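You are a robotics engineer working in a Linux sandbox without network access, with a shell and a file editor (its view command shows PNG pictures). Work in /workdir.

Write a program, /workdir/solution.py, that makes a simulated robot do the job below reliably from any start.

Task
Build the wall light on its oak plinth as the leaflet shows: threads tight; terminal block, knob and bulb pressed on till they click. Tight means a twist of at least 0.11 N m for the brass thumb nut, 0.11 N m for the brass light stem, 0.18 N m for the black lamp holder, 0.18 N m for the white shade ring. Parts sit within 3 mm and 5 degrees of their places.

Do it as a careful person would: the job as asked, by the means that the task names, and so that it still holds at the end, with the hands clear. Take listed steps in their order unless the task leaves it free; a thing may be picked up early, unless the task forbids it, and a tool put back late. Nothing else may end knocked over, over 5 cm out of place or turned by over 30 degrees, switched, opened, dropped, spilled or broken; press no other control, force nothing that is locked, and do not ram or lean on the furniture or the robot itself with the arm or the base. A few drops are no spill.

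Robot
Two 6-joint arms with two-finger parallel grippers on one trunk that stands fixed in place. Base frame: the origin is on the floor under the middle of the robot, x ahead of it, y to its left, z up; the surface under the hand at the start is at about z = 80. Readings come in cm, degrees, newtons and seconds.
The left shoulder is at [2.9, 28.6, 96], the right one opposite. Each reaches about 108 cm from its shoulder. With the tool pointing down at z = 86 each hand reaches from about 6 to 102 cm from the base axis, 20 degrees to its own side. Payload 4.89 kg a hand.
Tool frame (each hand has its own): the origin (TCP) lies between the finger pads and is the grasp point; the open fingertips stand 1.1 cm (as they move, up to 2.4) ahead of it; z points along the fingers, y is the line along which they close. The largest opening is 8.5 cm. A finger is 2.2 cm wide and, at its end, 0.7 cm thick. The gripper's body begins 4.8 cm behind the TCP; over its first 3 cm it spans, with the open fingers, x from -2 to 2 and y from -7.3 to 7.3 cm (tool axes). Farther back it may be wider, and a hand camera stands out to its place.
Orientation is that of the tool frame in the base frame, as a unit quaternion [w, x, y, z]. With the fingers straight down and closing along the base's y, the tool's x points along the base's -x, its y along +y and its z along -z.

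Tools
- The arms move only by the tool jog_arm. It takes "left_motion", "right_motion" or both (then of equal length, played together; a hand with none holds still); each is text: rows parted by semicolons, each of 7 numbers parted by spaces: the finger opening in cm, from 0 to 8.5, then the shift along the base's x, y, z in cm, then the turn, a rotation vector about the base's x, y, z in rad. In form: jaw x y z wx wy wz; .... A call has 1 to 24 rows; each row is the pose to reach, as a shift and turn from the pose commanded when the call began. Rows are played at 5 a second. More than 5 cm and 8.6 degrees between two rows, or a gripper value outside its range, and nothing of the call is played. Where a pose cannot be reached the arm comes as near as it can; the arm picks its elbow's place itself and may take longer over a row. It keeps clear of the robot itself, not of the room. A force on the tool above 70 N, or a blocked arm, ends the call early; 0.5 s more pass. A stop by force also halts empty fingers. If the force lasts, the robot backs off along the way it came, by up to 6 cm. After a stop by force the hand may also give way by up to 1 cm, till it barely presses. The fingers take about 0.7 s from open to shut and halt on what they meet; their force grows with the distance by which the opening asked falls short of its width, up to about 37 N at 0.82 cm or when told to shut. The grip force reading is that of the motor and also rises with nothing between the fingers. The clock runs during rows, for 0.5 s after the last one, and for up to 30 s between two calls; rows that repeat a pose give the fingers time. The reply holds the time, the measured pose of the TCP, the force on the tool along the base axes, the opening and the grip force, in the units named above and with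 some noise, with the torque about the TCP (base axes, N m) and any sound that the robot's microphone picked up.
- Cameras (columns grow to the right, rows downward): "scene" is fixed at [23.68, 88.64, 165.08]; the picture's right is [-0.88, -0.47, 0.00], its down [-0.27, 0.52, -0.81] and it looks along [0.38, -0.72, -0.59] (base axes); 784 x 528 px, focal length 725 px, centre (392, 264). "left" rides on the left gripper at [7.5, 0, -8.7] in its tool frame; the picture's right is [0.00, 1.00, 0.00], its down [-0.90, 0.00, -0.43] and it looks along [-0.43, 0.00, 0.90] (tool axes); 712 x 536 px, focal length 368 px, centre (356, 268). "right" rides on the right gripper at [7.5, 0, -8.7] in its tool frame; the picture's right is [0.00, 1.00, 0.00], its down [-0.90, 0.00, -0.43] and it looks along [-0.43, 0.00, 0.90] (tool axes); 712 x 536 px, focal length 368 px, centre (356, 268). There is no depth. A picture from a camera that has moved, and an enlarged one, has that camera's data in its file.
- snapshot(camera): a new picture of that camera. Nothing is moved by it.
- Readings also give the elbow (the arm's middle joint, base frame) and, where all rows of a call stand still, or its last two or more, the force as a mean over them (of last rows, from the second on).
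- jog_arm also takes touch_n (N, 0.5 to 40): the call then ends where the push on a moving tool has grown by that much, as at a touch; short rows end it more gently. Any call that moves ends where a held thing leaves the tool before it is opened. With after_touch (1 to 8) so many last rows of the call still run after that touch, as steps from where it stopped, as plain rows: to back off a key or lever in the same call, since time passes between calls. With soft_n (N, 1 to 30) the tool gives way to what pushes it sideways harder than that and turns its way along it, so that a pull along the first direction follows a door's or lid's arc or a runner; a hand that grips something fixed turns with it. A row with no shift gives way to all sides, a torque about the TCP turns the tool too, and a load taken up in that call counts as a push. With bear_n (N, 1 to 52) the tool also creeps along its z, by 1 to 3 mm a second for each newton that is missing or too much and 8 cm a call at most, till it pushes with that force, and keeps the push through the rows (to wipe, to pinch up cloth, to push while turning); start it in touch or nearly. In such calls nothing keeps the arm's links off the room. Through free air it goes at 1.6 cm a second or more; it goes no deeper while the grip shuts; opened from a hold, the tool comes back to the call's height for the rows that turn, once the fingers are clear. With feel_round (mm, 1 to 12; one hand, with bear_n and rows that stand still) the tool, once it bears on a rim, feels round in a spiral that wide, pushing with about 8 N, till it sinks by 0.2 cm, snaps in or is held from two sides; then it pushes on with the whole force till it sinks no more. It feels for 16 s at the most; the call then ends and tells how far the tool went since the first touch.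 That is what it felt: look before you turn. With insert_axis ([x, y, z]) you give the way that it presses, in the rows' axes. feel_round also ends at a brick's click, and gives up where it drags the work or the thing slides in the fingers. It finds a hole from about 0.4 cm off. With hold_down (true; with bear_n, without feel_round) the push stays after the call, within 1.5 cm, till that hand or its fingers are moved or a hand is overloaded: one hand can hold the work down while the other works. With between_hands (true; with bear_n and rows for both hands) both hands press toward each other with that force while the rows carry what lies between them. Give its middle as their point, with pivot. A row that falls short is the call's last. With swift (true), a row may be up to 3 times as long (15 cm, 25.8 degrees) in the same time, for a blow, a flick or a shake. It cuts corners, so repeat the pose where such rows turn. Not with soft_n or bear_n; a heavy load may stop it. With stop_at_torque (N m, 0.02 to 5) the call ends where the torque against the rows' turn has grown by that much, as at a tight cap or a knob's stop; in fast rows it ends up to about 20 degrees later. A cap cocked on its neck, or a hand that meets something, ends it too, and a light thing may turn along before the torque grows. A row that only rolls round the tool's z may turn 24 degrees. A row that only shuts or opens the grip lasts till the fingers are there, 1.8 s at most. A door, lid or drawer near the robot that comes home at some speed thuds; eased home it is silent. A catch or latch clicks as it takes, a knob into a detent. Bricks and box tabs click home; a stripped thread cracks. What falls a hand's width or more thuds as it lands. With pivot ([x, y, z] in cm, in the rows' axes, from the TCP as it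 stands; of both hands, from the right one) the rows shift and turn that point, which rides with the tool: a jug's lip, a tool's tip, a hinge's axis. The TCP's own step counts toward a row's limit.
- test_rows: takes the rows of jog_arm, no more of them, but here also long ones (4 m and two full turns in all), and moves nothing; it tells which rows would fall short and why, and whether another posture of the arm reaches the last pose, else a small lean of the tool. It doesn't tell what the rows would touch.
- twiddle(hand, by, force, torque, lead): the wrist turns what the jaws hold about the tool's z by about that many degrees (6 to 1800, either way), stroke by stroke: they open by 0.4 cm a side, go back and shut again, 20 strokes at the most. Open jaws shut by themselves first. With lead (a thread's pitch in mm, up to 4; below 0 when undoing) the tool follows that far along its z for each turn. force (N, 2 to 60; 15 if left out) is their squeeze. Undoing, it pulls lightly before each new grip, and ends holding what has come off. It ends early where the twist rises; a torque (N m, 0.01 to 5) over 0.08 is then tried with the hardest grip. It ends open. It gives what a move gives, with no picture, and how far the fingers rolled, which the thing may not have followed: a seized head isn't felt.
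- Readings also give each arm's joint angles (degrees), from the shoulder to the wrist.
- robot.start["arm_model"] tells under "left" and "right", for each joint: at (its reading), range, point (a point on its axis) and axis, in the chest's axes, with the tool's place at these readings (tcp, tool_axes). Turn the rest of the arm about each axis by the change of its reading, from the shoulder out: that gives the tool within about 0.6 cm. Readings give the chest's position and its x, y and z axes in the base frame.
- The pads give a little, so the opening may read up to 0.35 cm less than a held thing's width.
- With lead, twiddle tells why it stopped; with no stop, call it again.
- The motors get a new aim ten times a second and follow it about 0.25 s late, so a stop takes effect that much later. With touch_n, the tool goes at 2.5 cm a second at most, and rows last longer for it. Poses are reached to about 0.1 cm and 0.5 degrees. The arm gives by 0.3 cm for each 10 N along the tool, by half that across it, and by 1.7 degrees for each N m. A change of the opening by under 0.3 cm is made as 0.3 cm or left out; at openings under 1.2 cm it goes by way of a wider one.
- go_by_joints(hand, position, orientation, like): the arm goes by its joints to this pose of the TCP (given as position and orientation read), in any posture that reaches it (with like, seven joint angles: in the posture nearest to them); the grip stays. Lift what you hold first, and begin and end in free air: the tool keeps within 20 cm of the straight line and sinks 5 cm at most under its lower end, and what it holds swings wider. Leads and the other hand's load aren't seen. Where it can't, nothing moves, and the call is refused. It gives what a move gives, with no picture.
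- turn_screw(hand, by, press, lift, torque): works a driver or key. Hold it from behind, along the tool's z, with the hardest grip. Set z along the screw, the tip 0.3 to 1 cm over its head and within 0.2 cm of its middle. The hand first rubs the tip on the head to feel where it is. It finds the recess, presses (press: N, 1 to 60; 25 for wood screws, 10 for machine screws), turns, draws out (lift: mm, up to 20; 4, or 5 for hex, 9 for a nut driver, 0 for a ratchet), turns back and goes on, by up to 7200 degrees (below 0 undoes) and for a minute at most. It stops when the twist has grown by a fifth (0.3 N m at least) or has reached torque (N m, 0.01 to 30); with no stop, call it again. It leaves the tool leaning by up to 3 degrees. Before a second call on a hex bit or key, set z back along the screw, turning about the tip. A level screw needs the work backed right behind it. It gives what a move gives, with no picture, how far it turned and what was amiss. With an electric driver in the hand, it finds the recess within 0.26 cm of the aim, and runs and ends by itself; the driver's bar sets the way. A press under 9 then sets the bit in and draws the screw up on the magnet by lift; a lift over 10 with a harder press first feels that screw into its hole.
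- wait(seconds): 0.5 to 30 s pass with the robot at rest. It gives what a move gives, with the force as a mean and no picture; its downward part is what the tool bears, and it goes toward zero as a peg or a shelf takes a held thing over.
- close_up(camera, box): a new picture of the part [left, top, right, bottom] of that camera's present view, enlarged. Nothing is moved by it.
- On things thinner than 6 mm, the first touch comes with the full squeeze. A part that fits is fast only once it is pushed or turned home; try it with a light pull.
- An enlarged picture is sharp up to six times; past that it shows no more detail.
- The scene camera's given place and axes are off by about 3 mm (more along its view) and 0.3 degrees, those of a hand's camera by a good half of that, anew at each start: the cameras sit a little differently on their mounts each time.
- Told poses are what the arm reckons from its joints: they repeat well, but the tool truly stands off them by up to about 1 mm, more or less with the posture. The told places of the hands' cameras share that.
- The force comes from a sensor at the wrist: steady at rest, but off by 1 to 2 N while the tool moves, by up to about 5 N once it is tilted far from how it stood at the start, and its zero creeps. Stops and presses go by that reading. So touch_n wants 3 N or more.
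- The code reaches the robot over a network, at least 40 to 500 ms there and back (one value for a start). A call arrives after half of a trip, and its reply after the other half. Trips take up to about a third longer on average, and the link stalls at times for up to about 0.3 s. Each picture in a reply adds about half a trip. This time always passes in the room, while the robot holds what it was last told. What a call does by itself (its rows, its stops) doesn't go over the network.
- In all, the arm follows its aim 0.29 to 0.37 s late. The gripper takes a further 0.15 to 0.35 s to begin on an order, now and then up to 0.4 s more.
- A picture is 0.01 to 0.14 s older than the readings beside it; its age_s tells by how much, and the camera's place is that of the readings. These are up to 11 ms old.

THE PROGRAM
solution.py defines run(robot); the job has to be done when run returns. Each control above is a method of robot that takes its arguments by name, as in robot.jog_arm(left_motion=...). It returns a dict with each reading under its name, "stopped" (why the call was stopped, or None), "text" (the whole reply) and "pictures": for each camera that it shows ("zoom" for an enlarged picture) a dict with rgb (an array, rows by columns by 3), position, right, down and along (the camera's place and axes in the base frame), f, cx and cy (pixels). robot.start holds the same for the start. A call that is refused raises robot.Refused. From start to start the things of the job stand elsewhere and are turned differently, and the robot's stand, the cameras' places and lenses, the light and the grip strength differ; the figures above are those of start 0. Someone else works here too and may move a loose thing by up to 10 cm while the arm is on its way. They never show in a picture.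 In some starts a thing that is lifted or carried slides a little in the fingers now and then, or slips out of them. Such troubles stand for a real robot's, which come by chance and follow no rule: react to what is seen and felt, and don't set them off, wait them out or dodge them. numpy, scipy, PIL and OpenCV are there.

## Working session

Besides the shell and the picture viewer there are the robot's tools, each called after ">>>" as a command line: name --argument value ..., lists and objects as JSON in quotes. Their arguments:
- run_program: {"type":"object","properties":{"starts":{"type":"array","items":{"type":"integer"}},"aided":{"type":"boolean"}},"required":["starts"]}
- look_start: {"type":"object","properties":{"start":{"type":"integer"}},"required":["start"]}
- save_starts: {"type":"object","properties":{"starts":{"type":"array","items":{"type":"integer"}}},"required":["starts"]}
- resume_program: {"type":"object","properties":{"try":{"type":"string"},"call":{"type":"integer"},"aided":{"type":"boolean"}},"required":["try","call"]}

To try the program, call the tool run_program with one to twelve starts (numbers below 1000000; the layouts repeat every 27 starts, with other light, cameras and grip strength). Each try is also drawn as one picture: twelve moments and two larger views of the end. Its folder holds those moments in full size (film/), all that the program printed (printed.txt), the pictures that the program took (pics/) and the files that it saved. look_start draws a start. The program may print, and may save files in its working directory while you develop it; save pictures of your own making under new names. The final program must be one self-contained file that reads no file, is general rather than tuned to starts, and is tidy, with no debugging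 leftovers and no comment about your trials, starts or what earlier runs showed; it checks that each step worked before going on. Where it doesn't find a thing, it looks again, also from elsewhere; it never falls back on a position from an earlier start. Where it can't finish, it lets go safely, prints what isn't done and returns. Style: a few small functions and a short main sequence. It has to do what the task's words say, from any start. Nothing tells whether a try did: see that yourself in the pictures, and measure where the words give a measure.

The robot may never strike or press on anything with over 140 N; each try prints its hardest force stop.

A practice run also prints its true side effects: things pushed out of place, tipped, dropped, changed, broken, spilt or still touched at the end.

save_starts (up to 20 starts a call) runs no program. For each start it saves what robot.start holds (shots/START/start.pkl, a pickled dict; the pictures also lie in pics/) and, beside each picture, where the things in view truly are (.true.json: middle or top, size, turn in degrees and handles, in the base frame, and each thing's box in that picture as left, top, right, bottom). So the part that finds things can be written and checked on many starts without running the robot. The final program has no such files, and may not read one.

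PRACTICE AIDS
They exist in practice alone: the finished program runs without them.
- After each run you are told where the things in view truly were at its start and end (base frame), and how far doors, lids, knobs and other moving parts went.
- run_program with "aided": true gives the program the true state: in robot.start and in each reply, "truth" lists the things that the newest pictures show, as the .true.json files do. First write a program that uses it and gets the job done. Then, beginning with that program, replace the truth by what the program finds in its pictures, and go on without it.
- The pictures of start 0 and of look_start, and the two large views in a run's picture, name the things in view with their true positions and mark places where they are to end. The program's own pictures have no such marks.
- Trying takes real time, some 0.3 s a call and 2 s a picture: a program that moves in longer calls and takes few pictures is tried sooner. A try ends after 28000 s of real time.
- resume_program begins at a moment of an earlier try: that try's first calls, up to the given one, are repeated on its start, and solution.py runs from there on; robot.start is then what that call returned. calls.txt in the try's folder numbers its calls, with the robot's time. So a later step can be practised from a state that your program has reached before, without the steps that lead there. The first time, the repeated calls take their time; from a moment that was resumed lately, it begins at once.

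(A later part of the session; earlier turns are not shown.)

```bash
cd /workdir/dev; cat p3_vision.py p4_hand.py
```

```text
from p2_shapes import *
# ---------------------------------------------------------------- fitting shapes to pictures

Match = namedtuple("Match", "pose score length")


class View:
    """A picture, its camera's pose, and the shapes (with their poses) that may stand in the way."""

    def __init__(self, rgb, camera, f, centre, screens=()):
        self.rgb, self.camera, self.f, self.centre, self.screens = rgb, camera, f, np.asarray(centre), list(screens)
        self.eye, self.blurred = camera[:3, 3], {}

    def behind(self, screens):
        """The same view with more things in the way."""
        view = View(self.rgb, self.camera, self.f, self.centre, self.screens + screens)
        view.blurred = self.blurred
        return view

    def project(self, points):
        local = (points - self.eye) @ self.camera[:3, :3]
        depth = np.maximum(local[..., 2], 1e-3)
        return self.centre + self.f * local[..., :2] / depth[..., None], depth

    def shows(self, points):
        pixels, depth = self.project(points)
        seen = (depth > 1) & (pixels > 2).all(-1) & (pixels < np.subtract(self.rgb.shape[1::-1], 3)).all(-1)
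        for shape, frame in self.screens:
            seen[seen] = ~shape.hides(carry(inv(frame), points[seen]), carry(inv(frame), self.eye))
        return seen

    def edges(self, shape, frame):
        points, pieces = shape.edges(carry(inv(frame), self.eye))
        return carry(frame, points), pieces @ frame[:3, :3].T

    def sample(self, pixels, blur):
        """Brightness, redness and yellowness, on a log scale, at the pixels."""
        level = max(0, int(round(2 * np.log2(max(blur, 0.1) / 0.8))))
        if level not in self.blurred:
            r, g, b = np.log(cv2.GaussianBlur(self.rgb.astype(np.float32), (0, 0), 0.8 * 2 ** (level / 2)) + 20).transpose(2, 0, 1)
            self.blurred[level] = np.dstack([(r + g + b) / 3, r - g, (r + g) / 2 - b])
        return cv2.remap(self.blurred[level], pixels.astype(np.float32), None, cv2.INTER_LINEAR, borderMode=cv2.BORDER_REPLICATE)


def edge_offsets(view, shape, frame, reach):
    """For each seen edge point: how it moves with the pose, the picture's edges nearby, their strengths, and its length."""
    points, pieces = view.edges(shape, frame)
    seen = view.shows(points)
    if seen.sum() < 8:
        return np.zeros((0, 6)), np.zeros((0, 4)), np.zeros((0, 4)), np.zeros((0, 1))
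    points, pieces = points[seen], pieces[seen]
    pixels, depth = view.project(points)
    across = np.cross(pieces, unit(points - view.eye))
    length, across = np.linalg.norm(across, axis=1, keepdims=True), unit(across)
    way = unit((view.project(points + 0.1 * pieces)[0] - pixels)[:, ::-1] * [1, -1])
    scale = ((view.project(points + 0.01 * across)[0] - pixels) * way).sum(1) / 0.01
    step = max(reach / 12, 0.7 * np.median(depth) / view.f)
    offsets = np.arange(-14, 15) * step
    strip = view.sample(pixels[:, None] + (way * scale[:, None])[:, None] * offsets[:, None], 0.7 * step * np.median(abs(scale)))
    slope = np.linalg.norm(strip[:, 2:] - strip[:, :-2], axis=2)
    left, mid, right = slope[:, :-2], slope[:, 1:-1], slope[:, 2:]
    peaks = np.where((mid >= left) & (mid > right), mid, 0)
    places = offsets[2:-2] + step * np.clip(0.5 * (left - right) / np.minimum(left - 2 * mid + right, -1e-6), -0.5, 0.5)
    best = np.argsort(-peaks, axis=1)[:, :4]
    peaks, places = np.take_along_axis(peaks, best, 1), np.take_along_axis(places, best, 1)
    growth = np.hstack([across, np.cross(points - carry(frame, shape.middle), across)])
    return growth, places, peaks ** 2 / (peaks ** 2 + 0.06 ** 2) * (0.6 + 0.4 * peaks / (peaks[:, :1] + 1e-6)), length


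def fit(views, shape, guess, play, reach=0.5, finest=0.1, wobble=0.02):
    """The shape's pose near the guess, the share of its edges that the views confirm, and the length of those edges.

    The rows of play are the independent ways (shift in cm, turn in rad) by which the guess may be off;
    wobble is how far each camera may stand from its told place.
    """
    count, rng = len(play), np.random.default_rng(0)
    frame, drift = guess, np.zeros(count + 3 * len(views))
    for stage, reach in enumerate(np.geomspace(reach, finest, 1 + int(np.ceil(np.log(reach / finest) / np.log(2.2))))):
        found = [edge_offsets(v, shape, shifted(frame, wobble * d), reach) for v, d in zip(views, drift[count:].reshape(-1, 3))]
        growth, places, strength, length = map(np.vstack, zip(*found))
        if len(growth) < 20:
            return Match(guess, 0.0, 0.0)
        growth = np.hstack([growth @ play.T, wobble * block_diag(*[f[0][:, :3] for f in found])])
        steps = rng.normal(size=(24 if stage == 0 else 8, len(drift))) * np.minimum(1, 0.4 * reach / (abs(growth).max(0) + 1e-9))
        steps[0], steps[:, count:] = 0, 0
        for width in np.geomspace(reach / 3.5, reach / 6, 6):
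            miss = places - (steps @ growth.T)[..., None]
            match = strength * length / length.sum() * np.exp(-0.5 * (miss / width) ** 2)
            weight, pull = match.max(2), (match * miss).sum(2) / (match.sum(2) + 1e-12)
            stiffness = width ** 2 / 60
            normal = (growth.T * weight[:, None]) @ growth + stiffness * np.eye(len(drift))
            steps += np.linalg.solve(normal, ((weight * pull) @ growth - stiffness * (drift + steps))[..., None])[..., 0]
        best = np.argmax(weight.sum(1) - ((drift + steps) ** 2).sum(1) / 120)
        drift += steps[best]
        move, middle = steps[best, :count] @ play, carry(frame, shape.middle)
        frame = shifted(turned(frame, middle, move[3:], np.degrees(1)), move[:3])
    return Match(frame, weight[best].sum(), length.sum())


def freedom(shift, degrees, axes=np.eye(3), lever=np.zeros(3)):
    """The play for fit: shifts along, and turns about, the three axes; the lever leads from the pivot to the shape's middle."""
    shifts, turns = axes.T * np.reshape(shift, (-1, 1)), axes.T * np.radians(np.reshape(degrees, (-1, 1)))
    rows = np.block([[shifts, np.zeros((3, 3))], [np.cross(turns, lever), turns]])
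    return rows[rows.any(1)]


def edge_field(view, middle, step, half):
    """Edge strength in eight directions on a square of cells, step cm wide, and a function that tells a point's cell."""
    centre, depth = view.project(middle)
    cell = step * view.f / depth
    down, right = np.gradient(view.sample(centre + cell * np.mgrid[-half:half + 1, -half:half + 1].T, 0.6 * cell), axis=(0, 1))
    slopes = np.array([np.linalg.norm(np.cos(t) * down - np.sin(t) * right, axis=2) for t in np.arange(8) * np.pi / 8], np.float32)
    crisp = np.maximum(slopes - np.roll(slopes, 4, 0), 0) ** 2
    return crisp / (crisp + 0.035 ** 2), lambda points: (view.project(points)[0] - centre) / cell


def search(views, shape, attitudes, middle, span):
    """The shape in each attitude at its best place around the middle, the best first."""
    step = max(shape.size / 22, 0.07)
    shifts = np.mgrid[-span:span:step, -span:span:step, -span:span:2 * step].reshape(3, -1).T
    roam, rim, fields, found = int(2 * span / step), int(1.7 * shape.size / step), [], []
    for view in views:
        field, cells = edge_field(view, middle, step, roam + rim)
        windows = np.lib.stride_tricks.sliding_window_view(field, (2 * roam + 1,) * 2, (1, 2))
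        fields.append((view, windows, cells, np.clip(cells(middle + shifts) + roam, 0, 2 * roam).round().astype(int).T))
    for attitude in attitudes:
        frame, total, length = pose(middle) @ attitude @ pose(-shape.middle), 0, 1
        for view, windows, cells, (column, row) in fields:
            points, pieces = (a[::2] for a in view.edges(shape, frame))
            way = cells(points + pieces) - cells(points)
            x, y = np.clip(cells(points) + rim, 0, 2 * rim).round().astype(int).T
            lengths, directions = np.linalg.norm(way, axis=1), np.round(np.arctan2(way[:, 1], way[:, 0]) * 8 / np.pi).astype(int) % 8
            total = total + np.tensordot(lengths.astype(np.float32), windows[directions, y, x], 1)[row, column]
            length += lengths.sum()
        total = total * (carry(frame, shape.skin)[:, 2].min() + shifts[:, 2] > TABLE - 0.5)
        found.append(Match(shifted(frame, shifts[total.argmax()]), total.max() / length, length))
    return [match.pose for match in sorted(found, key=merit, reverse=True)]


def merit(match):
    """Ranks rival poses: well confirmed edges count, and so does explaining more of them."""
    return (match.score - 0.15) * match.length ** 0.4


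def attitudes(name, tilts):
    """Ways in which a thing may be turned as it rests."""
    spins = dict(plinth=range(0, 360, 8), rose=range(0, 180, 8), block=range(0, 180, 15)).get(name, [0])
    return [turn(Z, way) @ turn(Y, tilt) @ turn(Z, spin) for tilt in tilts for spin in (spins if tilt != 90 else {0, 90} & {*spins})
            for way in np.linspace(0, 360, max(1, round(24 * np.sin(np.radians(tilt)))), endpoint=False)]


def identify(views, name, middle, span, tilts, rivals=5, finest=0.1, wobble=0.02):
    """The best pose of a thing that lies within span of the middle, tilted about as much as one of the tilts."""
    shape, tried = SHAPES[name], []
    axes = [0, 2] if name in KEYED else [2]
    for frame in search(views, shape, attitudes(name, tilts), middle, span):
        if len(tried) < rivals and all(max(angle(frame[:3, k], other[:3, k]) for k in axes) > 22 for other in tried):
            tried.append(frame)
    swing = 8 * (len(tilts) > 1)
    return max((fit(views, shape, frame, freedom(0.4, (swing, swing, 8 * (name in KEYED)), frame[:3, :3]),
                    max(shape.size / 7, 2.5 * finest), finest, wobble) for frame in tried), key=merit)
from p3_vision import *
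# ---------------------------------------------------------------- the hands

OPEN, ROLL = 8.5, 160
DOWN = np.diag([-1.0, 1.0, -1.0, 1.0])
MOUNT = pose((7.5, 0, -8.7), np.column_stack([Y, unit(np.array([-0.903, 0, -0.43])), unit(np.array([-0.43, 0, 0.903]))]))


def fingertip(gap):
    """How far the fingertips stand ahead of the TCP."""
    return np.interp(gap, [0, 2.5, 4, 5.5, 7, 8.5], [2.42, 2.4, 2.26, 2.0, 1.63, 1.1])


def pad_marks(gap):
    """The edges of the finger pads that a hand's own camera sees."""
    tip, ends = fingertip(gap), []
    for side in (-1, 1):
        face, inner, outer, rear, front = *(side * (gap / 2 + d) for d in (0, 0.115, 0.64)), tip - 3.75, tip - 0.37
        ends += [[(1.1, y, rear), (1.1, y, front)] for y in (inner, outer)]
        ends += [[(1.1, inner, z), (1.1, outer, z)] for z in (rear, front)]
        ends += [[(-1.1, face, rear + 0.6), (-1.1, face, front)], [(-0.7, face, tip), (0.7, face, tip)]]
    return Shape(Marks(ends))


@functools.lru_cache(None)
def finger_screen(gap):
    """What the fingers and their links hide, a little enlarged."""
    tip = fingertip(gap)
    return Shape(Box((4.6, 8, 4), (0, 0, -8.7)), *[box for side in (-1, 1) for box in (
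        Box((2.3, 0.9, 3.9), (0, side * (gap / 2 + 0.4), tip - 3.85)),
        Box((1.8, 1.5, 3.2), (0, side * (gap / 2 + 0.8), tip - 4.0)),
        Box((4.0, 4.5, 6.0), (0, side * (gap / 2 + 2.2), tip - 9.7)))])


@functools.lru_cache(None)
def gripper_balls(gap):
    """Balls (x, y, z, radius) that fill the gripper and its camera."""
    tip, face = fingertip(gap), gap / 2
    finger = [(x, face + y, tip, 0) for x in (-1.1, 0, 1.1) for y in (0, 0.75)]
    finger += [(x, face + 0.4, tip - back, 0.4) for x in (-0.75, 0, 0.75) for back in (0.4, 1.1, 1.8)]
    finger += [(x, face + 0.8, tip - 2.7, 0.8) for x in (-0.4, 0.4)]
    finger += [(0, face + 1.4, tip - 4.2, 1.4), (0, face + 1.3, tip - 6, 2), (0, 4.8, -7.5, 2.1)]
    body = [(0, 0, -9.5, 3.9), (0, 0, -13, 3.9), (0, 0, -17, 4.4), (0, 0, -21, 5.2), (7, 0, -10.5, 2.8), (4.5, 0, -11.5, 2)]
    return np.vstack([finger, np.multiply(finger, [1, -1, 1, 1]), body])


class Hand:
    """One arm: its readings, kinematics, moves and camera. While it has a part, held is its label and grasp tells how."""

    def __init__(self, robot, side):
        self.robot, self.side, self.sign = robot, side, 1 if side == "left" else -1
        self.shoulder, self.mount, self.whole = np.array([6, 42 * self.sign, 96]), MOUNT, robot.start["pictures"][side]
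        self.rest = pose((45, 42 * self.sign, 116)) @ DOWN
        self.jaw, self.held, self.grasp, self.clicked = OPEN, None, None, False
        self.read(robot.start)

    def read(self, reply, aim=None):
        w, *xyz = reply[self.side + "_orientation"]
        self.pose = pose(reply[self.side + "_position"], Rotation.from_quat([*xyz, w]).as_matrix())
        self.gap, self.twist = reply[self.side + "_finger_gap"], reply[self.side + "_moment"][2]
        self.aim = aim if aim is not None and np.less(apart(self.pose, aim), (0.1, 0.5)).all() else self.pose

    def part(self):
        """The pose of the held part."""
        return self.pose @ inv(self.grasp.hold)

    def joints(self, tool):
        """The wrist's middle, the far end of its link, the forearm's end, and the direction of the link."""
        wrist = carry(tool, -24.2 * Z)
        x, y, _ = wrist - self.shoulder
        way = np.arctan2(y, x) + self.sign * np.arcsin(13.4 / max(np.hypot(x, y), 13.4))
        side = np.array([-np.sin(way), np.cos(way), 0])
        link = unit(np.cross(tool[:3, 2], side))
        return wrist, wrist - 10 * link, wrist - 10 * link + 13.4 * self.sign * side, link

    def slack(self, tool):
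        """The reach that the arm has to spare at a tool pose."""
        return 81.7 - np.linalg.norm(self.joints(tool)[2] - self.shoulder)

    def roll(self, tool):
        link = self.joints(tool)[3]
        return np.degrees(np.arctan2(link @ tool[:3, 1], -link @ tool[:3, 0]))

    def reaches(self, *tools):
        return all(self.slack(tool) > 0.4 and abs(self.roll(tool)) < ROLL + 2 for tool in tools)

    def leaned(self, tool):
        """The pose, leaned outward just enough to come within reach."""
        axis = unit(np.cross(tool[:3, 3] - self.shoulder, Z))
        options = (turned(tool, tool[:3, 3], axis, lean) for lean in range(0, 40, 2))
        return next((option for option in options if self.slack(option) > 0.4), tool)

    def effort(self, tool):
        """A mild preference for poses near the present one."""
        rolls = self.roll(self.aim), self.roll(tool)
        swing = angle(self.aim[:3, 2], tool[:3, 2])
        return (abs(rolls[1] - rolls[0]) + abs(rolls[1]) / 3 + swing) / 100 + apart(self.aim, tool)[0] / 50

    def balls(self, tool, gap):
        """The middles and radii of balls that fill the gripper and the end of the arm."""
        gripper, (wrist, link_end, forearm, _) = gripper_balls(round(gap, 1)), self.joints(tool)
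        arm = [wrist, (wrist + link_end) / 2, link_end, (link_end + forearm) / 2, forearm, forearm + 10 * unit(self.shoulder - forearm)]
        return np.vstack([carry(tool, gripper[:, :3]), arm]), np.r_[gripper[:, 3], [6.0] * len(arm)]

    def line(self, start, goal, step=4.5):
        """Poses along the straight way, with the wrist rolling within its range."""
        rolls = self.roll(start), self.roll(goal)
        first, last = (p @ turn(Z, -roll) for p, roll in zip((start, goal), rolls))
        swing = Rotation.from_matrix(last[:3, :3] @ first[:3, :3].T).as_rotvec()
        shift, roll = goal[:3, 3] - start[:3, 3], rolls[1] - rolls[0]
        spin = max(np.linalg.norm(np.degrees(swing) + roll * p[:3, 2]) for p in (start, goal))
        count = int(np.ceil(max(np.linalg.norm(shift) / step, spin / 8, 1)))
        return [pose(start[:3, 3] + t * shift, Rotation.from_rotvec(t * swing).as_matrix() @ first[:3, :3]) @ turn(Z, rolls[0] + t * roll)
                for t in np.arange(1, count + 1) / count]

    def play(self, poses, jaw=None, **options):
        """Runs through the poses; tells whether it got to the end without a stop."""
        self.jaw = self.jaw if jaw is None else min(jaw, OPEN)
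        for first in range(0, len(poses), 24):
            batch = poses[first:first + 24]
            rows = [[self.jaw, *(p[:3, 3] - self.aim[:3, 3]), *Rotation.from_matrix(p[:3, :3] @ self.aim[:3, :3].T).as_rotvec()] for p in batch]
            text = "; ".join(" ".join(f"{value:.4f}" for value in row) for row in rows)
            reply = self.robot.jog_arm(**{self.side + "_motion": text}, **options)
            self.read(reply, None if reply["stopped"] else batch[-1])
            self.clicked |= "snap" in reply["text"]
            if self.held and self.gap < self.grasp.width / 2:
                raise Mishap("it slipped out of the fingers")
            if reply["stopped"]:
                return False
        return True

    def move(self, goal, jaw=None, step=4.5, settle=2, **options):
        return self.play(self.line(self.aim, goal, step) + [goal] * settle, jaw, **options)

    def grip(self, jaw):
        self.play([self.aim], jaw)

    def view(self, picture, tool=None):
        tool = self.pose if tool is None else tool
        centre = picture["cx"] - 0.5, picture["cy"] - 0.5
        return View(picture["rgb"], tool @ self.mount, picture["f"], centre, [(finger_screen(round(self.gap, 1)), tool)])

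    def snapshot(self):
        return self.view(self.robot.snapshot(camera=self.side)["pictures"][self.side])

    def close_up(self, points):
        """An enlarged picture that shows the points."""
        size = np.array(self.whole["rgb"].shape[1::-1])
        pixels = np.clip(self.view(self.whole).project(points)[0], 0, size)
        half = size / 2 * np.clip((np.ptp(pixels, axis=0) / size).max(), 1 / 6, 1)
        middle = np.clip((pixels.min(0) + pixels.max(0)) / 2, half, size - half)
        box = np.round([*(middle - half), *(middle + half)]).astype(int).tolist()
        return self.view(self.robot.close_up(camera=self.side, box=box)["pictures"]["zoom"])

    def calibrate(self):
        """Finds the camera's place on its mount from where it sees the finger pads."""
        marks = pad_marks(self.gap)
        view = self.close_up(carry(self.pose, corners(marks, 0.6)))
        view.screens = []
        match = fit([view], marks, self.pose, freedom(0.3, 0), 0.6, 0.06)
        if match.score > 0.35:
            self.mount = inv(match.pose) @ self.pose @ self.mount
```

```bash
cd /workdir/dev; cat p5_find.py p6_bench.py
```

```text
from p4_hand import *
# ---------------------------------------------------------------- reading wide pictures

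CELL = 0.25
GROUND = np.stack(np.meshgrid(np.arange(32, 104, CELL), np.arange(-64, 64, CELL), [TABLE + 1.8], indexing="ij"), -1)[:, :, 0]

# How each thing stands out from its surroundings: its colours (brightness, redness, yellowness), radius, hole and length.
Patch = namedtuple("Patch", "colours radius hole length", defaults=(0, 0))
BRASS, BLACK, WHITE = [(-0.6, 0.1, 0.6), (0, 0.3, 0.7)], [(-0.5, -0.05, -0.08)], [(0.25, 0, -0.03)]
PATCHES = dict(plinth=Patch([(0, 0.3, 0.45)], 8.5), rose=Patch(BRASS, 5.5), shade=Patch([(-0.5, -0.6, 0)], 7), cup=Patch(BRASS, 2.2),
               stem=Patch(BRASS, 0.9, length=4.4), holder=Patch(BLACK, 1.9), bulb=Patch(WHITE, 2.2), ring=Patch(WHITE, 2.1, hole=1.5),
               knob=Patch(BLACK, 1.4), nut=Patch(BRASS, 0.9), block=Patch([(0.2, 0.5, 0.5), (0.4, 0.05, 0.05)], 0.9, length=1.2))


def contrast_filters(patch):
    """Filters that set a patch against its rim, one for each way that it may point."""
    x, y = np.mgrid[-48:49, -48:49] * CELL
    for t in np.arange(12 if patch.length else 1) * np.pi / 12:
        distance = np.hypot(np.maximum(abs(x * np.cos(t) + y * np.sin(t)) - patch.length / 2, 0), y * np.cos(t) - x * np.sin(t))
        inner = (distance >= patch.hole) & (distance <= patch.radius)
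        outer = ~inner & (distance < 1.3 * patch.radius + 0.6)
        yield inner / inner.sum() - outer / outer.sum()


def spots(views, name):
    """Places where a patch of the thing's colour and size stands out, with how clearly, the clearest first."""
    patch, total, weights = PATCHES[name], 0, 0.2
    colours, width = np.array(patch.colours), 2 * patch.radius + patch.length / 2
    for view in views:
        seen = ndimage.binary_erosion(view.shows(GROUND[::4, ::4]), border_value=1)
        weight = np.kron(seen, np.ones((4, 4))) * unit(view.eye - GROUND)[..., 2] ** 6
        flat = np.clip((view.sample(view.project(GROUND)[0], 0.8) - [4.3, 0, 0]) * 80 + 128, 0, 255).astype(np.uint8)
        contrast = (flat.astype(np.float32) - cv2.medianBlur(flat, int(min(2.5 * width, 30) / CELL) | 1)) / 80
        along = contrast @ unit(colours).T
        aside = np.sqrt(np.maximum((contrast ** 2).sum(2, keepdims=True) - along ** 2, 0))
        likeness = np.maximum((along - 0.7 * aside) / np.linalg.norm(colours, axis=1), 0).max(2)
        total, weights = total + weight * np.tanh(likeness), weights + weight
    clarity = np.max([cv2.filter2D(total / weights, -1, kernel) for kernel in contrast_filters(patch)], 0)
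    peaks = (clarity == ndimage.maximum_filter(clarity, int(width / CELL))) & (clarity > 0.1)
    return sorted(zip(GROUND[peaks], clarity[peaks]), key=lambda spot: -spot[1])


def rough_match(views, name, place):
    """The thing's pose at a spot, from the nearest wide views."""
    around = place + 2 * np.array([X, -X, Y, -Y])
    views = sorted(views, key=lambda view: np.linalg.norm(view.eye - place) - 10 * view.shows(around).sum())[:4]
    tilts = dict(plinth=[0], rose=[0], shade=[0], bulb=[0, 70], stem=[0, 90], holder=[0, 90], block=[0, 25, 90]).get(name, [0, 20])
    span = 2.2 if name == "bulb" else 1.4 + SHAPES[name].size / 15
    return identify(views, name, place + 0.15 * SHAPES[name].high[2] * Z, span, tilts, rivals=2, finest=0.25, wobble=0.08)


def raised_points(left, right):
    """Points that stand above the table, from two pictures taken a sideways step apart."""
    lens, pad = np.array([[left.f, 0, left.centre[0]], [0, left.f, left.centre[1]], [0, 0, 1]]), 176
    aligned = cv2.warpPerspective(right.rgb, lens @ (inv(left.camera) @ right.camera)[:3, :3] @ inv(lens), left.rgb.shape[1::-1])
    pair = [np.pad((255 * (rgb / 255) ** 0.6).astype(np.uint8), ((0, 0), (pad, 0), (0, 0))) for rgb in (left.rgb, aligned)]
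    matcher = cv2.StereoSGBM_create(16, pad - 16, 5, 400, 2400, 1, 31, 12, 150, 1, cv2.STEREO_SGBM_MODE_SGBM_3WAY)
    shift = matcher.compute(*pair)[:, pad:] / 16
    texture = abs(cv2.Sobel(cv2.GaussianBlur(pair[0][:, pad:], (0, 0), 1.2), cv2.CV_32F, 1, 0)).max(2)
    v, u = np.nonzero((shift > 16) & (texture > 10))
    depth = left.f * np.linalg.norm(right.eye - left.eye) / shift[v, u]
    points = carry(left.camera, np.column_stack([u, v, np.ones(len(u))]) @ inv(lens).T * depth[:, None])
    low = abs(points[:, 2] - TABLE) < 1.5
    points = points[points[:, 2] > np.median(np.r_[points[low, 2], TABLE]) + 1.5]
    for view, (a, b) in itertools.product((left, right), SIGNS):
        points = points[view.shows(points + 0.6 * (a * view.camera[:3, 0] + b * view.camera[:3, 1]))]
    return points


def solid_points(points):
    """One point for each half centimetre of the larger clusters; stray points are left out."""
    cells = np.floor(points - points.min(0)).astype(int)
    counts = np.zeros(cells.max(0) + 1, int)
    np.add.at(counts, tuple(cells.T), 1)
    clusters = ndimage.label(counts > 3, np.ones((3, 3, 3)))[0]
    cluster = clusters[tuple(cells.T)]
    points = points[(cluster > 0) & (np.bincount(clusters.ravel())[cluster] > 9)]
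    return points[np.unique(np.round(points * 2), axis=0, return_index=True)[1]]
from p5_find import *
# ---------------------------------------------------------------- the bench, and moving over it


class Bench:
    """What is known of the work: the lamp's frame, the parts built and loose, and points on everything else."""

    def __init__(self, robot):
        self.hands = [Hand(robot, "left"), Hand(robot, "right")]
        self.lamp, self.built, self.loose, self.clutter, self.misses = None, [], {}, np.zeros((0, 3)), []

    def place(self, label):
        return self.lamp @ pose(PLACES[label])

    def things(self, *but):
        fixed = [] if self.lamp is None else ["board", "plinth", "bracket", "shaft", *self.built]
        frames = {label: self.place(label) for label in fixed} | self.loose
        return [(SHAPES[kind(label)], frame) for label, frame in frames.items() if label not in but]

    def obstacles(self, *but):
        return cKDTree(np.vstack([self.clutter] + [carry(frame, shape.skin) for shape, frame in self.things(*but)]), balanced_tree=False)


def room(obstacles, middles, radii):
    """The free space around each ball."""
    return np.minimum(obstacles.query(middles, eps=0.1, distance_upper_bound=9)[0], middles[:, 2] - TABLE) - radii


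def crowding(obstacles, hand, tool, gap, loaded=False, fingers=1.5):
    """How hemmed in the hand is at a pose: 0 in the open, over 100 where it would hit something."""
    middles, radii = hand.balls(tool, gap)
    if loaded:
        skin = SHAPES[kind(hand.held)].skin
        skin = carry(tool @ inv(hand.grasp.hold), skin[::len(skin) // 100])
        middles, radii = np.vstack([middles, skin]), np.r_[radii, np.full(len(skin), 0.2)]
    free = room(obstacles, middles, radii)
    tight = np.maximum(1 - free / np.where(radii < 1, fingers, 2.5), 0)
    return 3 * tight.max() ** 2 + (tight ** 2).sum() / 10 + 100 * (free.min() < 0.02)


def travel(bench, hand, goal, jaw=None):
    """Takes the hand to the goal by a way that is clear and no higher than it has to be."""
    obstacles, gap = bench.obstacles(), max(hand.gap, jaw or 0)

    def cost(*points):
        way = [tool for a, b in zip(points, points[1:]) for tool in hand.line(a, b, 2)]
        return sum(0.2 + crowding(obstacles, hand, tool, gap, hand.held) + max(0, TABLE + 9 - tool[2, 3]) / 20 for tool in way[:-1])

    def way_up(tool, height):
        backed = shifted(tool, -12 * X)
        ways = [[*start, hand.leaned(shifted(start[-1], (height - tool[2, 3]) * Z))] for start in ([tool], [tool, backed])]
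        return ways[0] if cost(*ways[0]) < 20 else min(ways, key=lambda way: cost(*way))

    low = max(hand.aim[2, 3], goal[2, 3])
    ways = [[hand.aim, goal]] + [way_up(hand.aim, low + rise) + way_up(goal, low + rise)[::-1] for rise in (0, 2, 5, 9, 14, 20, 28)]
    best, way = min(((cost(*way), way) for way in ways), key=lambda option: option[0])
    if best > 100 + 6 * len(way) * 10:
        raise Mishap("there is no clear way for the hand")
    poses = [tool for a, b in zip(way, way[1:]) if not np.allclose(a, b) for tool in hand.line(a, b) + [b]]
    if not hand.play(poses + [goal], jaw):
        raise Mishap("the arm was stopped on its way")


def take_turn(bench, hand):
    """Sends the other hand to its rest."""
    for other in bench.hands:
        if other is not hand and apart(other.pose, other.rest)[0] > 3:
            travel(bench, other, other.rest, OPEN)


# ---------------------------------------------------------------- looking

STATIONS = (62, 34, 0, -28), (54, 22, 140, 25), (78, 12, 140, 25), (78, 42, 140, 25)  # the camera's x and y, the tool's yaw and tilt


def note_part(bench, label, views):
    """Notes the likeliest place of a loose part in wide views; tells whether there was one."""
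    name, best = kind(label), 0.05
    others = [carry(frame, shape.skin)[:, :2] for shape, frame in bench.things(label, "board")]
    taken, found = cKDTree(np.vstack(others)), None
    for place, clarity in spots(views, name):
        clarity *= 0.4 ** sum(missed == name and np.linalg.norm((at - place)[:2]) < 2.5 for missed, at in bench.misses)
        clarity /= 1 + (np.linalg.norm(place - bench.lamp[:3, 3]) / 50) ** 8
        if 0.6 * clarity > best and taken.query(place[:2])[0] > 0.4 and place[0] < bench.lamp[0, 3] + 15:
            match = rough_match(views, name, place)
            if clarity * match.score > best and carry(match.pose, SHAPES[name].skin)[:, 2].min() < TABLE + 2:
                best, found = clarity * match.score, match.pose
    if found is not None:
        bench.loose[label] = found
    return found is not None


def note_scene(bench, views):
    """Notes the lamp, the loose parts and the clutter from pairs of wide views."""
    lamp = max((rough_match(views, "plinth", place) for place, _ in spots(views, "plinth")[:3]), key=merit, default=None)
    if lamp is None or lamp.score < 0.2:
        raise Mishap("the plinth is not in sight")
    bench.lamp, bench.loose = shifted(lamp.pose, (TABLE + PLINTH_TOP - lamp.pose[2, 3]) * Z), {}
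    for name, label in itertools.product(PATCHES, STEPS):
        if kind(label) == name and label not in bench.built:
            note_part(bench, label, views)
    points = np.vstack([raised_points(*pair) for pair in zip(views[::2], views[1::2])])
    off_board = (abs(carry(inv(bench.lamp), points) - SHAPES["board"].middle)[:, :2] > [32, 15]).any(1)
    bench.clutter = np.zeros((0, 3))
    points = solid_points(points[off_board & (bench.obstacles().query(points, distance_upper_bound=2)[0] > 1)])
    unseen = np.mgrid[18:19, -70:70:2, -3:32:2].reshape(3, -1).T + bench.lamp[:3, 3]
    bench.clutter = np.vstack([points, unseen])


def survey(bench):
    """Photographs the whole bench from above with both hands."""
    views = []
    for hand in bench.hands:
        take_turn(bench, hand)
        for (x, y, yaw, tilt), side in itertools.product(STATIONS, (-3, 3)):
            camera = pose((x, y * hand.sign, TABLE + 48)) @ turn(Z, yaw * hand.sign) @ turn(Y, tilt) @ DOWN
            travel(bench, hand, camera @ pose((-7.5, side, 8.7)), OPEN)
            views.append(hand.snapshot())
    note_scene(bench, views)


def nearest_hand(bench, point):
    return max(bench.hands, key=lambda hand: hand.slack(pose(point) @ DOWN))


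def viewpoints(bench, hand, label, middle, radius):
    """Two tool poses, a sideways step apart, from which a ball of this radius is well seen."""
    obstacles, screens, options = bench.obstacles(label), bench.things(label, "board", "bracket", "shaft"), []
    marks = middle + 0.6 * radius * np.array([X, -X, Y, -Y, 0 * Z])
    turn_round = 130 * sum(missed == kind(label) for missed, _ in bench.misses)
    for yaw, tilt, extra in itertools.product(range(0, 360, 30), (0, 20, 45), (0, 5)):
        distance = radius + 3.5 + extra
        tool = pose(middle) @ turn(Z, yaw) @ turn(Y, tilt) @ DOWN @ pose((0.4 * distance - 4, 0, -distance))
        pair = [hand.leaned(tool @ pose((0, side, 0))) for side in (-2.7, 2.7)]
        if hand.reaches(*pair):
            wish = 1 - np.cos(np.radians(yaw - turn_round))
            options.append((hand.effort(tool) / 2 + wish + tilt / 20 + extra / 4, pair))
    best, choice = 100, None
    for cost, pair in sorted(options, key=lambda option: option[0]):
        if cost < best:
            cost += sum(crowding(obstacles, hand, tool, OPEN) + 8 * (1 - hand.view(hand.whole, tool).behind(screens).shows(marks).mean()) for tool in pair)
            best, choice = min((best, choice), (cost, pair), key=lambda option: option[0])
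    if choice is None:
        raise Mishap("there is no room to look at it")
    return choice


def examine(bench, hand, label):
    """Measures a loose part's pose from close by."""
    name, shape = kind(label), SHAPES[kind(label)]
    middle, views = carry(bench.loose[label], shape.middle), []
    radius = np.linalg.norm(shape.skin - shape.middle, axis=1).max()
    take_turn(bench, hand)
    for tool in viewpoints(bench, hand, label, middle, radius):
        travel(bench, hand, tool, OPEN)
        outline = middle + (radius + 1.3) * np.array([X, -X, Y, -Y]) @ (hand.pose @ hand.mount)[:3, :3].T
        views.append(hand.close_up(outline).behind(bench.things(label, "board")))
    tilts = dict(rose=[0, 12], shade=[0, 12], block=[0, 17, 34, 90, 180]).get(name, range(0, 181, 15))
    match = identify(views, name, middle, 1.5 if name in ("stem", "bulb") else 1.1, tilts)
    if match.score < 0.36:
        bench.misses.append((name, middle))
        raise Mishap("it is not where it was seen")
    frame = match.pose
    if angle(frame[:3, 2], Z) < 5:
        level = pose(carry(frame, shape.middle)) @ turn(Z, heading(frame[:3, 0])) @ pose(-shape.middle)
        frame = fit(views, shape, level, freedom(0.2, (0, 0, 3 * (name in KEYED))), 0.25).pose
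    elif name not in KEYED:
        frame = frame @ turn(Z, heading(frame[2]))
    bench.loose[label] = frame


def find_again(bench, label):
    """Looks for a part around its last known place, and failing that all over the bench."""
    if label in bench.loose:
        middle = np.r_[bench.loose[label][:2, 3], TABLE + 2]
        hand, views = nearest_hand(bench, middle), []
        take_turn(bench, hand)
        for tool in viewpoints(bench, hand, label, middle, 20):
            travel(bench, hand, tool, OPEN)
            views.append(hand.snapshot().behind(bench.things(label, "board")))
        if note_part(bench, label, views):
            return
    survey(bench)
    if label not in bench.loose:
        raise Mishap("it is not in sight")
```

```bash
cd /workdir/dev; cat p7_handle.py p8_fit.py
```

```text
from p6_bench import *
# ---------------------------------------------------------------- gripping and setting down

# hold: the tool's pose in the part's frame; incline: the tool's tilt against the part's axis, positive with the camera up.
Grasp = namedtuple("Grasp", "hold width incline")


def grasps(name, incline):
    """The grasps of a part at one incline, from all round its axis."""
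    part = PARTS[name]
    height, depth = part.side if abs(incline) > 20 else (part.tips + 1.1 * np.sin(np.radians(abs(incline))), 0)
    for spin in range(0, 360, 90 if name == "block" else 15):
        width = 3.0 if name == "block" and spin % 180 else part.width
        tips = turn(Z, spin) @ pose(height * Z)
        if name == "shade":
            tips = tips @ pose(7 * Y) @ turn(X, -RIM_FLARE) @ turn(Z, 180 * (spin % 30 > 0))
        yield Grasp(tips @ turn(Y, incline) @ DOWN @ pose((depth - fingertip(width)) * Z), width, incline)


def way_back(name, grasp):
    """The step along the tool that takes the fingertips clear of the part."""
    skin = carry(inv(grasp.hold), SHAPES[name].skin)
    return pose((skin[:, 2].min() - fingertip(grasp.width) - 1.5) * Z)


def hover_height(label):
    base = PARTS[kind(label)].base
    return PLACES[base][2] + SHAPES[base].high[2] + 1 - PLACES[label][2]


def seat_turns(bench, hand, label, grasp):
    """The turns about its axis in which the hand can bring a part down on its place."""
    place = bench.place(label)
    return [turn(Z, spin) for spin in range(0, 360, 180 if kind(label) in KEYED else 15)
            if hand.reaches(*[shifted(place, up * Z) @ turn(Z, spin) @ grasp.hold for up in (0, hover_height(label))])]


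def fitters(bench, label):
    """The hands, each with an incline, that can fit a part: square on if any can, else leaning."""
    name = kind(label)
    able = [[(hand, incline) for hand in bench.hands if seat_turns(bench, hand, label, next(grasps(name, incline)))] for incline in (0, -10, -25)]
    return able[0] + able[1] + able[2] if name == "bulb" else able[0] or able[1]


def landing(bench, hand, grasp, obstacles):
    """The tool pose that stands a part up on a free place of the table, if there is one."""
    places = [bench.lamp[:3, 3] * [1, 0.5, 0] + [x, y, TABLE] for x in (-23, -29) for y in range(-24, 25, 6)]
    places = sorted(places, key=lambda place: abs(place[1] - hand.aim[1, 3] / 4) / 20 + 9 - min(obstacles.query(place)[0], 9))
    tools = [pose(place) @ turn(Z, spin) @ grasp.hold for place in places[:3] for spin in range(0, 360, 20)]
    options = [(hand.effort(tool) + crowding(obstacles, hand, tool, grasp.width + 1.6, fingers=0.5), tool) for tool in tools if hand.reaches(tool)]
    cost, tool = min(options, key=lambda option: option[0], default=(100, None))
    return tool if cost < 100 else None


def grasp_options(bench, hand, label):
    """Each possible grasp of a loose part: its cost, the grasp, the opening, and whether it serves to fit the part."""
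    name, frame, obstacles = kind(label), bench.loose[label], bench.obstacles(label)
    fitting = [incline for fitter, incline in fitters(bench, label) if fitter is hand]
    for incline in (0, -10, 10, -20, 20, *((-25, 30, 45, 62, 70, 80) if PARTS[name].side else ())):
        landed = None
        for grasp in grasps(name, incline):
            tool, back = frame @ grasp.hold, way_back(name, grasp)
            if tool[2, 2] < -0.2 and hand.reaches(tool, tool @ back):
                direct = incline in fitting and grasp.width == PARTS[name].width
                for margin in (1.6, 0.8):
                    cost = crowding(obstacles, hand, tool, grasp.width + margin, fingers=0.8) + crowding(obstacles, hand, tool @ back, grasp.width + margin) / 2
                    cost += 100 * (crowding(obstacles, hand, tool, grasp.width, fingers=0.8) > 100)
                    if cost < 50 and not direct and landed is None:
                        landed = landing(bench, hand, grasp, obstacles) is not None
                    if cost < 50 and (direct or landed):
                        cost += hand.effort(tool) + angle(tool[:3, 2], -Z) / 30 + abs(incline) / 15 + 1 / margin + 7 * (not direct)
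                        yield cost, grasp, grasp.width + margin, direct


def picker(bench, label):
    """The hand that should fetch a part: one that reaches it, and if possible can fit it."""
    fitting, above = [hand for hand, _ in fitters(bench, label)], pose(bench.loose[label][:3, 3] + 6 * Z) @ DOWN
    return min(bench.hands, key=lambda hand: 3 * max(0, 1 - hand.slack(above)) - hand.slack(above) / 50 + 8 * (hand not in fitting))


def pick(bench, hand, label):
    """Takes up a loose part; tells whether it can be fitted as it is held."""
    option = min(grasp_options(bench, hand, label), key=lambda option: option[0], default=None)
    if option is None:
        raise Mishap("there is no room to grip it")
    _, hand.grasp, opening, direct = option
    tool, back = bench.loose[label] @ hand.grasp.hold, way_back(kind(label), hand.grasp)
    travel(bench, hand, tool @ back, opening)
    if hand.move(tool, step=0.5, settle=1, touch_n=6):
        hand.grip(0)
        if abs(hand.gap + 0.1 - hand.grasp.width) < 0.3:
            hand.held = label
            del bench.loose[label]
            hand.move(hand.leaned(shifted(tool @ back, Z)), step=1.5)
            return direct
        hand.grip(opening)
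    hand.move(tool @ back, step=2)
    raise Mishap("the fingers did not find it")


def check_hold(hand, view):
    """Corrects the grasp from a picture of the part between the fingers."""
    name, shape = kind(hand.held), SHAPES[kind(hand.held)]
    lever = carry(hand.part(), shape.middle) - carry(hand.pose, 1.5 * Z)
    steady, slid = (fit([view], shape, hand.part(), freedom(shift, swing, hand.pose[:3, :3], lever), reach, 0.06)
                    for shift, swing, reach in (((0.08, 0.02, 0.06), (0.3, 1, 0.7), 0.25), ((0.5, 0.04, 0.5), (5 if name == "shade" else 1, 12, 3), 0.8)))
    match = slid if slid.score > 1.15 * steady.score else steady
    if match.score < 0.25:
        raise Mishap("it sits askew in the fingers")
    hand.grasp = hand.grasp._replace(hold=inv(match.pose) @ hand.pose)


def look_at_held(hand):
    return hand.close_up(carry(hand.part(), corners(SHAPES[kind(hand.held)], 0.8)))


def let_go(bench, hand):
    """Opens the fingers and draws them straight back."""
    label, hand.held = hand.held, None
    bench.loose[label] = hand.part()
    hand.grip(hand.grasp.width + 1)
    hand.move(hand.leaned(hand.aim @ way_back(kind(label), hand.grasp)), step=1.5)


def set_down(bench, hand):
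    """Stands the held part up on the bare table."""
    tool = landing(bench, hand, hand.grasp, bench.obstacles())
    if tool is None:
        raise Mishap("there is no room to set it down")
    frame = tool @ inv(hand.grasp.hold)
    travel(bench, hand, shifted(tool, 2 * Z))
    with contextlib.suppress(Mishap):
        check_hold(hand, look_at_held(hand))
    hand.move(shifted(frame @ hand.grasp.hold, 0.8 * Z), step=0.5, touch_n=4)
    hand.move(shifted(frame @ hand.grasp.hold, -0.8 * Z), step=0.15, settle=0, touch_n=3)
    let_go(bench, hand)


def fetch(bench, label):
    """Gets a part into a hand that can fit it, standing it up or handing it over on the table if need be."""
    for _ in range(4):
        hand = picker(bench, label)
        examine(bench, hand, label)
        if pick(bench, hand, label):
            return hand
        set_down(bench, hand)
    raise Mishap("it does not stay standing")
from p7_handle import *
# ---------------------------------------------------------------- fitting parts to the lamp


def height_over(bench, hand):
    return hand.part()[2, 3] - bench.place(hand.held)[2, 3]


def aim_at_place(bench, hand):
    """Looks at the part's place and at the part in the fingers; returns the tool pose that joins them."""
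    label, obstacles = hand.held, bench.obstacles()
    base = PARTS[kind(label)].base
    shape, screens = SHAPES[base], bench.things(base, "board", "plinth")

    def seated(spin):
        return bench.place(label) @ spin @ hand.grasp.hold

    def hidden(tool):
        view = hand.view(hand.whole, tool).behind(screens + [(SHAPES[kind(label)], tool @ inv(hand.grasp.hold))])
        points = view.edges(shape, bench.place(base))[0]
        return 1 - view.shows(points[points[:, 2] > points[:, 2].max() - 4]).mean()

    spin = min(seat_turns(bench, hand, label, hand.grasp), default=None,
               key=lambda spin: hand.effort(seated(spin)) + crowding(obstacles, hand, seated(spin), hand.gap + 1) - min(hand.slack(seated(spin)), 3) / 3)
    if spin is None:
        raise Mishap("its place is out of reach as it is held")
    hover = shifted(seated(spin), hover_height(label) * Z)
    asides = [hand.leaned(shifted(hover @ pose((-x, y, 0)), 2 * Z)) for x in (4.5, 8) for y in (0, -5, 5, -10, 10)]
    travel(bench, hand, min(asides, key=lambda tool: 10 * hidden(tool) + apart(tool, hover)[0] / 4 + crowding(obstacles, hand, tool, hand.gap, True)))
    first = hand.close_up(carry(bench.place(base), corners(shape, 0.5))).behind(screens + [(SHAPES[kind(label)], hand.part())])
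    travel(bench, hand, hover)
    second = look_at_held(hand)
    check_hold(hand, second)
    views = [first, second.behind(screens + [(SHAPES[kind(label)], hand.part())])]
    match = fit(views, shape, bench.place(base), freedom((0.3, 0.3, 0.1), (0, 0, 1 * (base in KEYED))), 0.6, 0.08)
    if match.score < 0.25:
        raise Mishap("its place is not where it was")
    bench.lamp = match.pose @ inv(pose(PLACES[base]))
    return seated(spin)


def lower(bench, hand, goal):
    """Lets the part down on its place by touch; tells whether it went on."""
    part, hover = PARTS[kind(hand.held)], hover_height(hand.held)
    hand.aim = hand.pose
    hand.move(shifted(goal, hover * Z))
    heights = np.r_[np.arange(hover, part.entry + 0.3, -0.5), np.arange(part.entry + 0.2, part.rest - 0.5, -0.2)]
    hand.play([shifted(goal, height * Z) for height in heights], touch_n=3)
    for options in (dict(bear_n=4), dict(bear_n=8, feel_round=3, insert_axis=[0, 0, -1])):
        hand.play([hand.aim] * 4, **options)
        if height_over(bench, hand) < part.rest + 0.4 * (part.entry - part.rest):
            return True
    return False


def press(hand):
    """Pushes the part home; tells whether it clicked."""
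    for force in (20, 26, 32):
        if not hand.clicked:
            hand.play([hand.aim] * 6, bear_n=force, insert_axis=[0, 0, -1])
    return hand.clicked


def seat(bench, hand):
    """Puts the held part on its place, and clicks it home if it is of that kind."""
    for _ in range(3):
        goal, hand.clicked = aim_at_place(bench, hand), False
        if lower(bench, hand, goal) and (not PARTS[kind(hand.held)].clicks or press(hand)):
            return
        hand.move(shifted(hand.aim, (hover_height(hand.held) - height_over(bench, hand)) * Z), step=1)
    raise Mishap("it does not go on its place")


def wind(hand, degrees, pitch, **options):
    """Turns the tool clockwise about the part's axis, sinking by the pitch for each turn."""
    square = angle(hand.aim[:3, 2], -Z) < 2
    steps = np.ones(int(abs(degrees) / (23 if square else 8)) + 3)
    steps[[0, -1]], steps[[1, -2]] = 0.35, 0.7
    axis, about = hand.aim[:3, 2] if square else -Z, hand.part()[:3, 3]
    return hand.play([shifted(turned(hand.aim, about, axis, a), -pitch * a / 360 * Z) for a in np.cumsum(steps) / steps.sum() * degrees], **options)


def stroke_range(hand, frame, grasp):
    """The first tool pose of the longest clockwise stroke about a part's axis, and the stroke's length."""
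    zero = hand.roll(frame @ grasp.hold)
    tools = [frame @ turn(Z, zero - roll) @ grasp.hold for roll in range(-ROLL, ROLL + 1, 5)]
    stroke = max((list(run) for free, run in itertools.groupby(tools, lambda tool: hand.slack(tool) > 0.3) if free), key=len)
    return stroke[0], 5 * (len(stroke) - 1)


def regrip(bench, hand):
    """Opens, goes back round the part and shuts again; returns the stroke now open and the twist read while free."""
    label, name = hand.held, kind(hand.held)
    grasp = next(grasps(name, hand.grasp.incline))
    frame = shifted(bench.place(label), np.clip(height_over(bench, hand), 0, PARTS[name].rest) * Z)
    start, stroke = stroke_range(hand, frame, grasp)
    hand.held = None
    hand.grip(grasp.width + 0.8)
    wind(hand, hand.roll(start) - hand.roll(hand.aim), 0)
    hand.move(start)
    hand.held, hand.grasp, idle = label, grasp, hand.twist
    hand.grip(0)
    return stroke, idle


def tighten(bench, hand):
    """Creeps on while reading the twist; tells whether it rose well past what is asked."""
    need, twists = PARTS[kind(hand.held)].torque, []
    stroke, idle = regrip(bench, hand)
    for _ in range(min(stroke // 6, 20)):
        wind(hand, 6, 0)
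        twists.append(hand.twist - idle)
        if twists[-1] > 2 * need or sum(twist > 1.15 * need for twist in twists) > 6:
            return True
        if len(twists) > 7 and max(twists[-3:]) < 0.05:
            break
    return False


def screw(bench, hand):
    """Runs the part down its thread, stroke by stroke, and tightens it."""
    part, done = PARTS[kind(hand.held)], 0
    start, stroke = stroke_range(hand, bench.place(hand.held), hand.grasp)
    stroke -= hand.roll(hand.aim) - hand.roll(start)
    while done < 360 * (part.rest / part.pitch + 4):
        if stroke > 10 and not wind(hand, stroke, part.pitch, stop_at_torque=0.08) and tighten(bench, hand):
            return
        done += max(stroke, 10)
        stroke = regrip(bench, hand)[0]
    raise Mishap("it does not come tight")


def verify(bench, hand, label):
    """Checks by sight that the part sits at its place."""
    shape, place = SHAPES[kind(label)], bench.place(label)
    view = hand.close_up(carry(place, corners(shape, 0.6))).behind(bench.things(label, "board", "plinth", "bracket", "shaft", "holder", "stem"))
    match = fit([view], shape, place, freedom((0.07, 0.07, 0.3), (2, 2, 2 * (label in KEYED))), 0.5)
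    if match.score < 0.25 or apart(match.pose, place)[0] > 0.3 or angle(match.pose[:3, 2], Z) > 5:
        raise Mishap("it does not sit right")


# ---------------------------------------------------------------- the job


def install(bench, label):
    hand = fetch(bench, label)
    seat(bench, hand)
    if PARTS[kind(label)].pitch:
        screw(bench, hand)
    let_go(bench, hand)
    verify(bench, hand, label)
    del bench.loose[label]
    bench.built.append(label)


def free_hands(bench):
    """Leaves both hands empty after a mishap."""
    for hand in bench.hands:
        if hand.held and hand.gap > hand.grasp.width / 2 and apart(hand.part(), bench.place(hand.held))[0] > PARTS[kind(hand.held)].entry:
            set_down(bench, hand)
        elif hand.held:
            let_go(bench, hand)


def complete(bench, label):
    """Does one step, starting it afresh after each mishap; tells whether it is done."""
    for attempt in range(8):
        try:
            if attempt or label not in bench.loose:
                free_hands(bench)
                find_again(bench, label)
            install(bench, label)
            return True
        except Mishap as mishap:
            print(f"{label}: {mishap}")
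    return False


def run(robot):
    bench = Bench(robot)
    for hand in bench.hands:
        hand.calibrate()
    done = all(complete(bench, label) for label in STEPS)
    with contextlib.suppress(Mishap):
        free_hands(bench)
        take_turn(bench, None)
    print("The wall light is built." if done else "Not done: " + ", ".join(label for label in STEPS if label not in bench.built))
```

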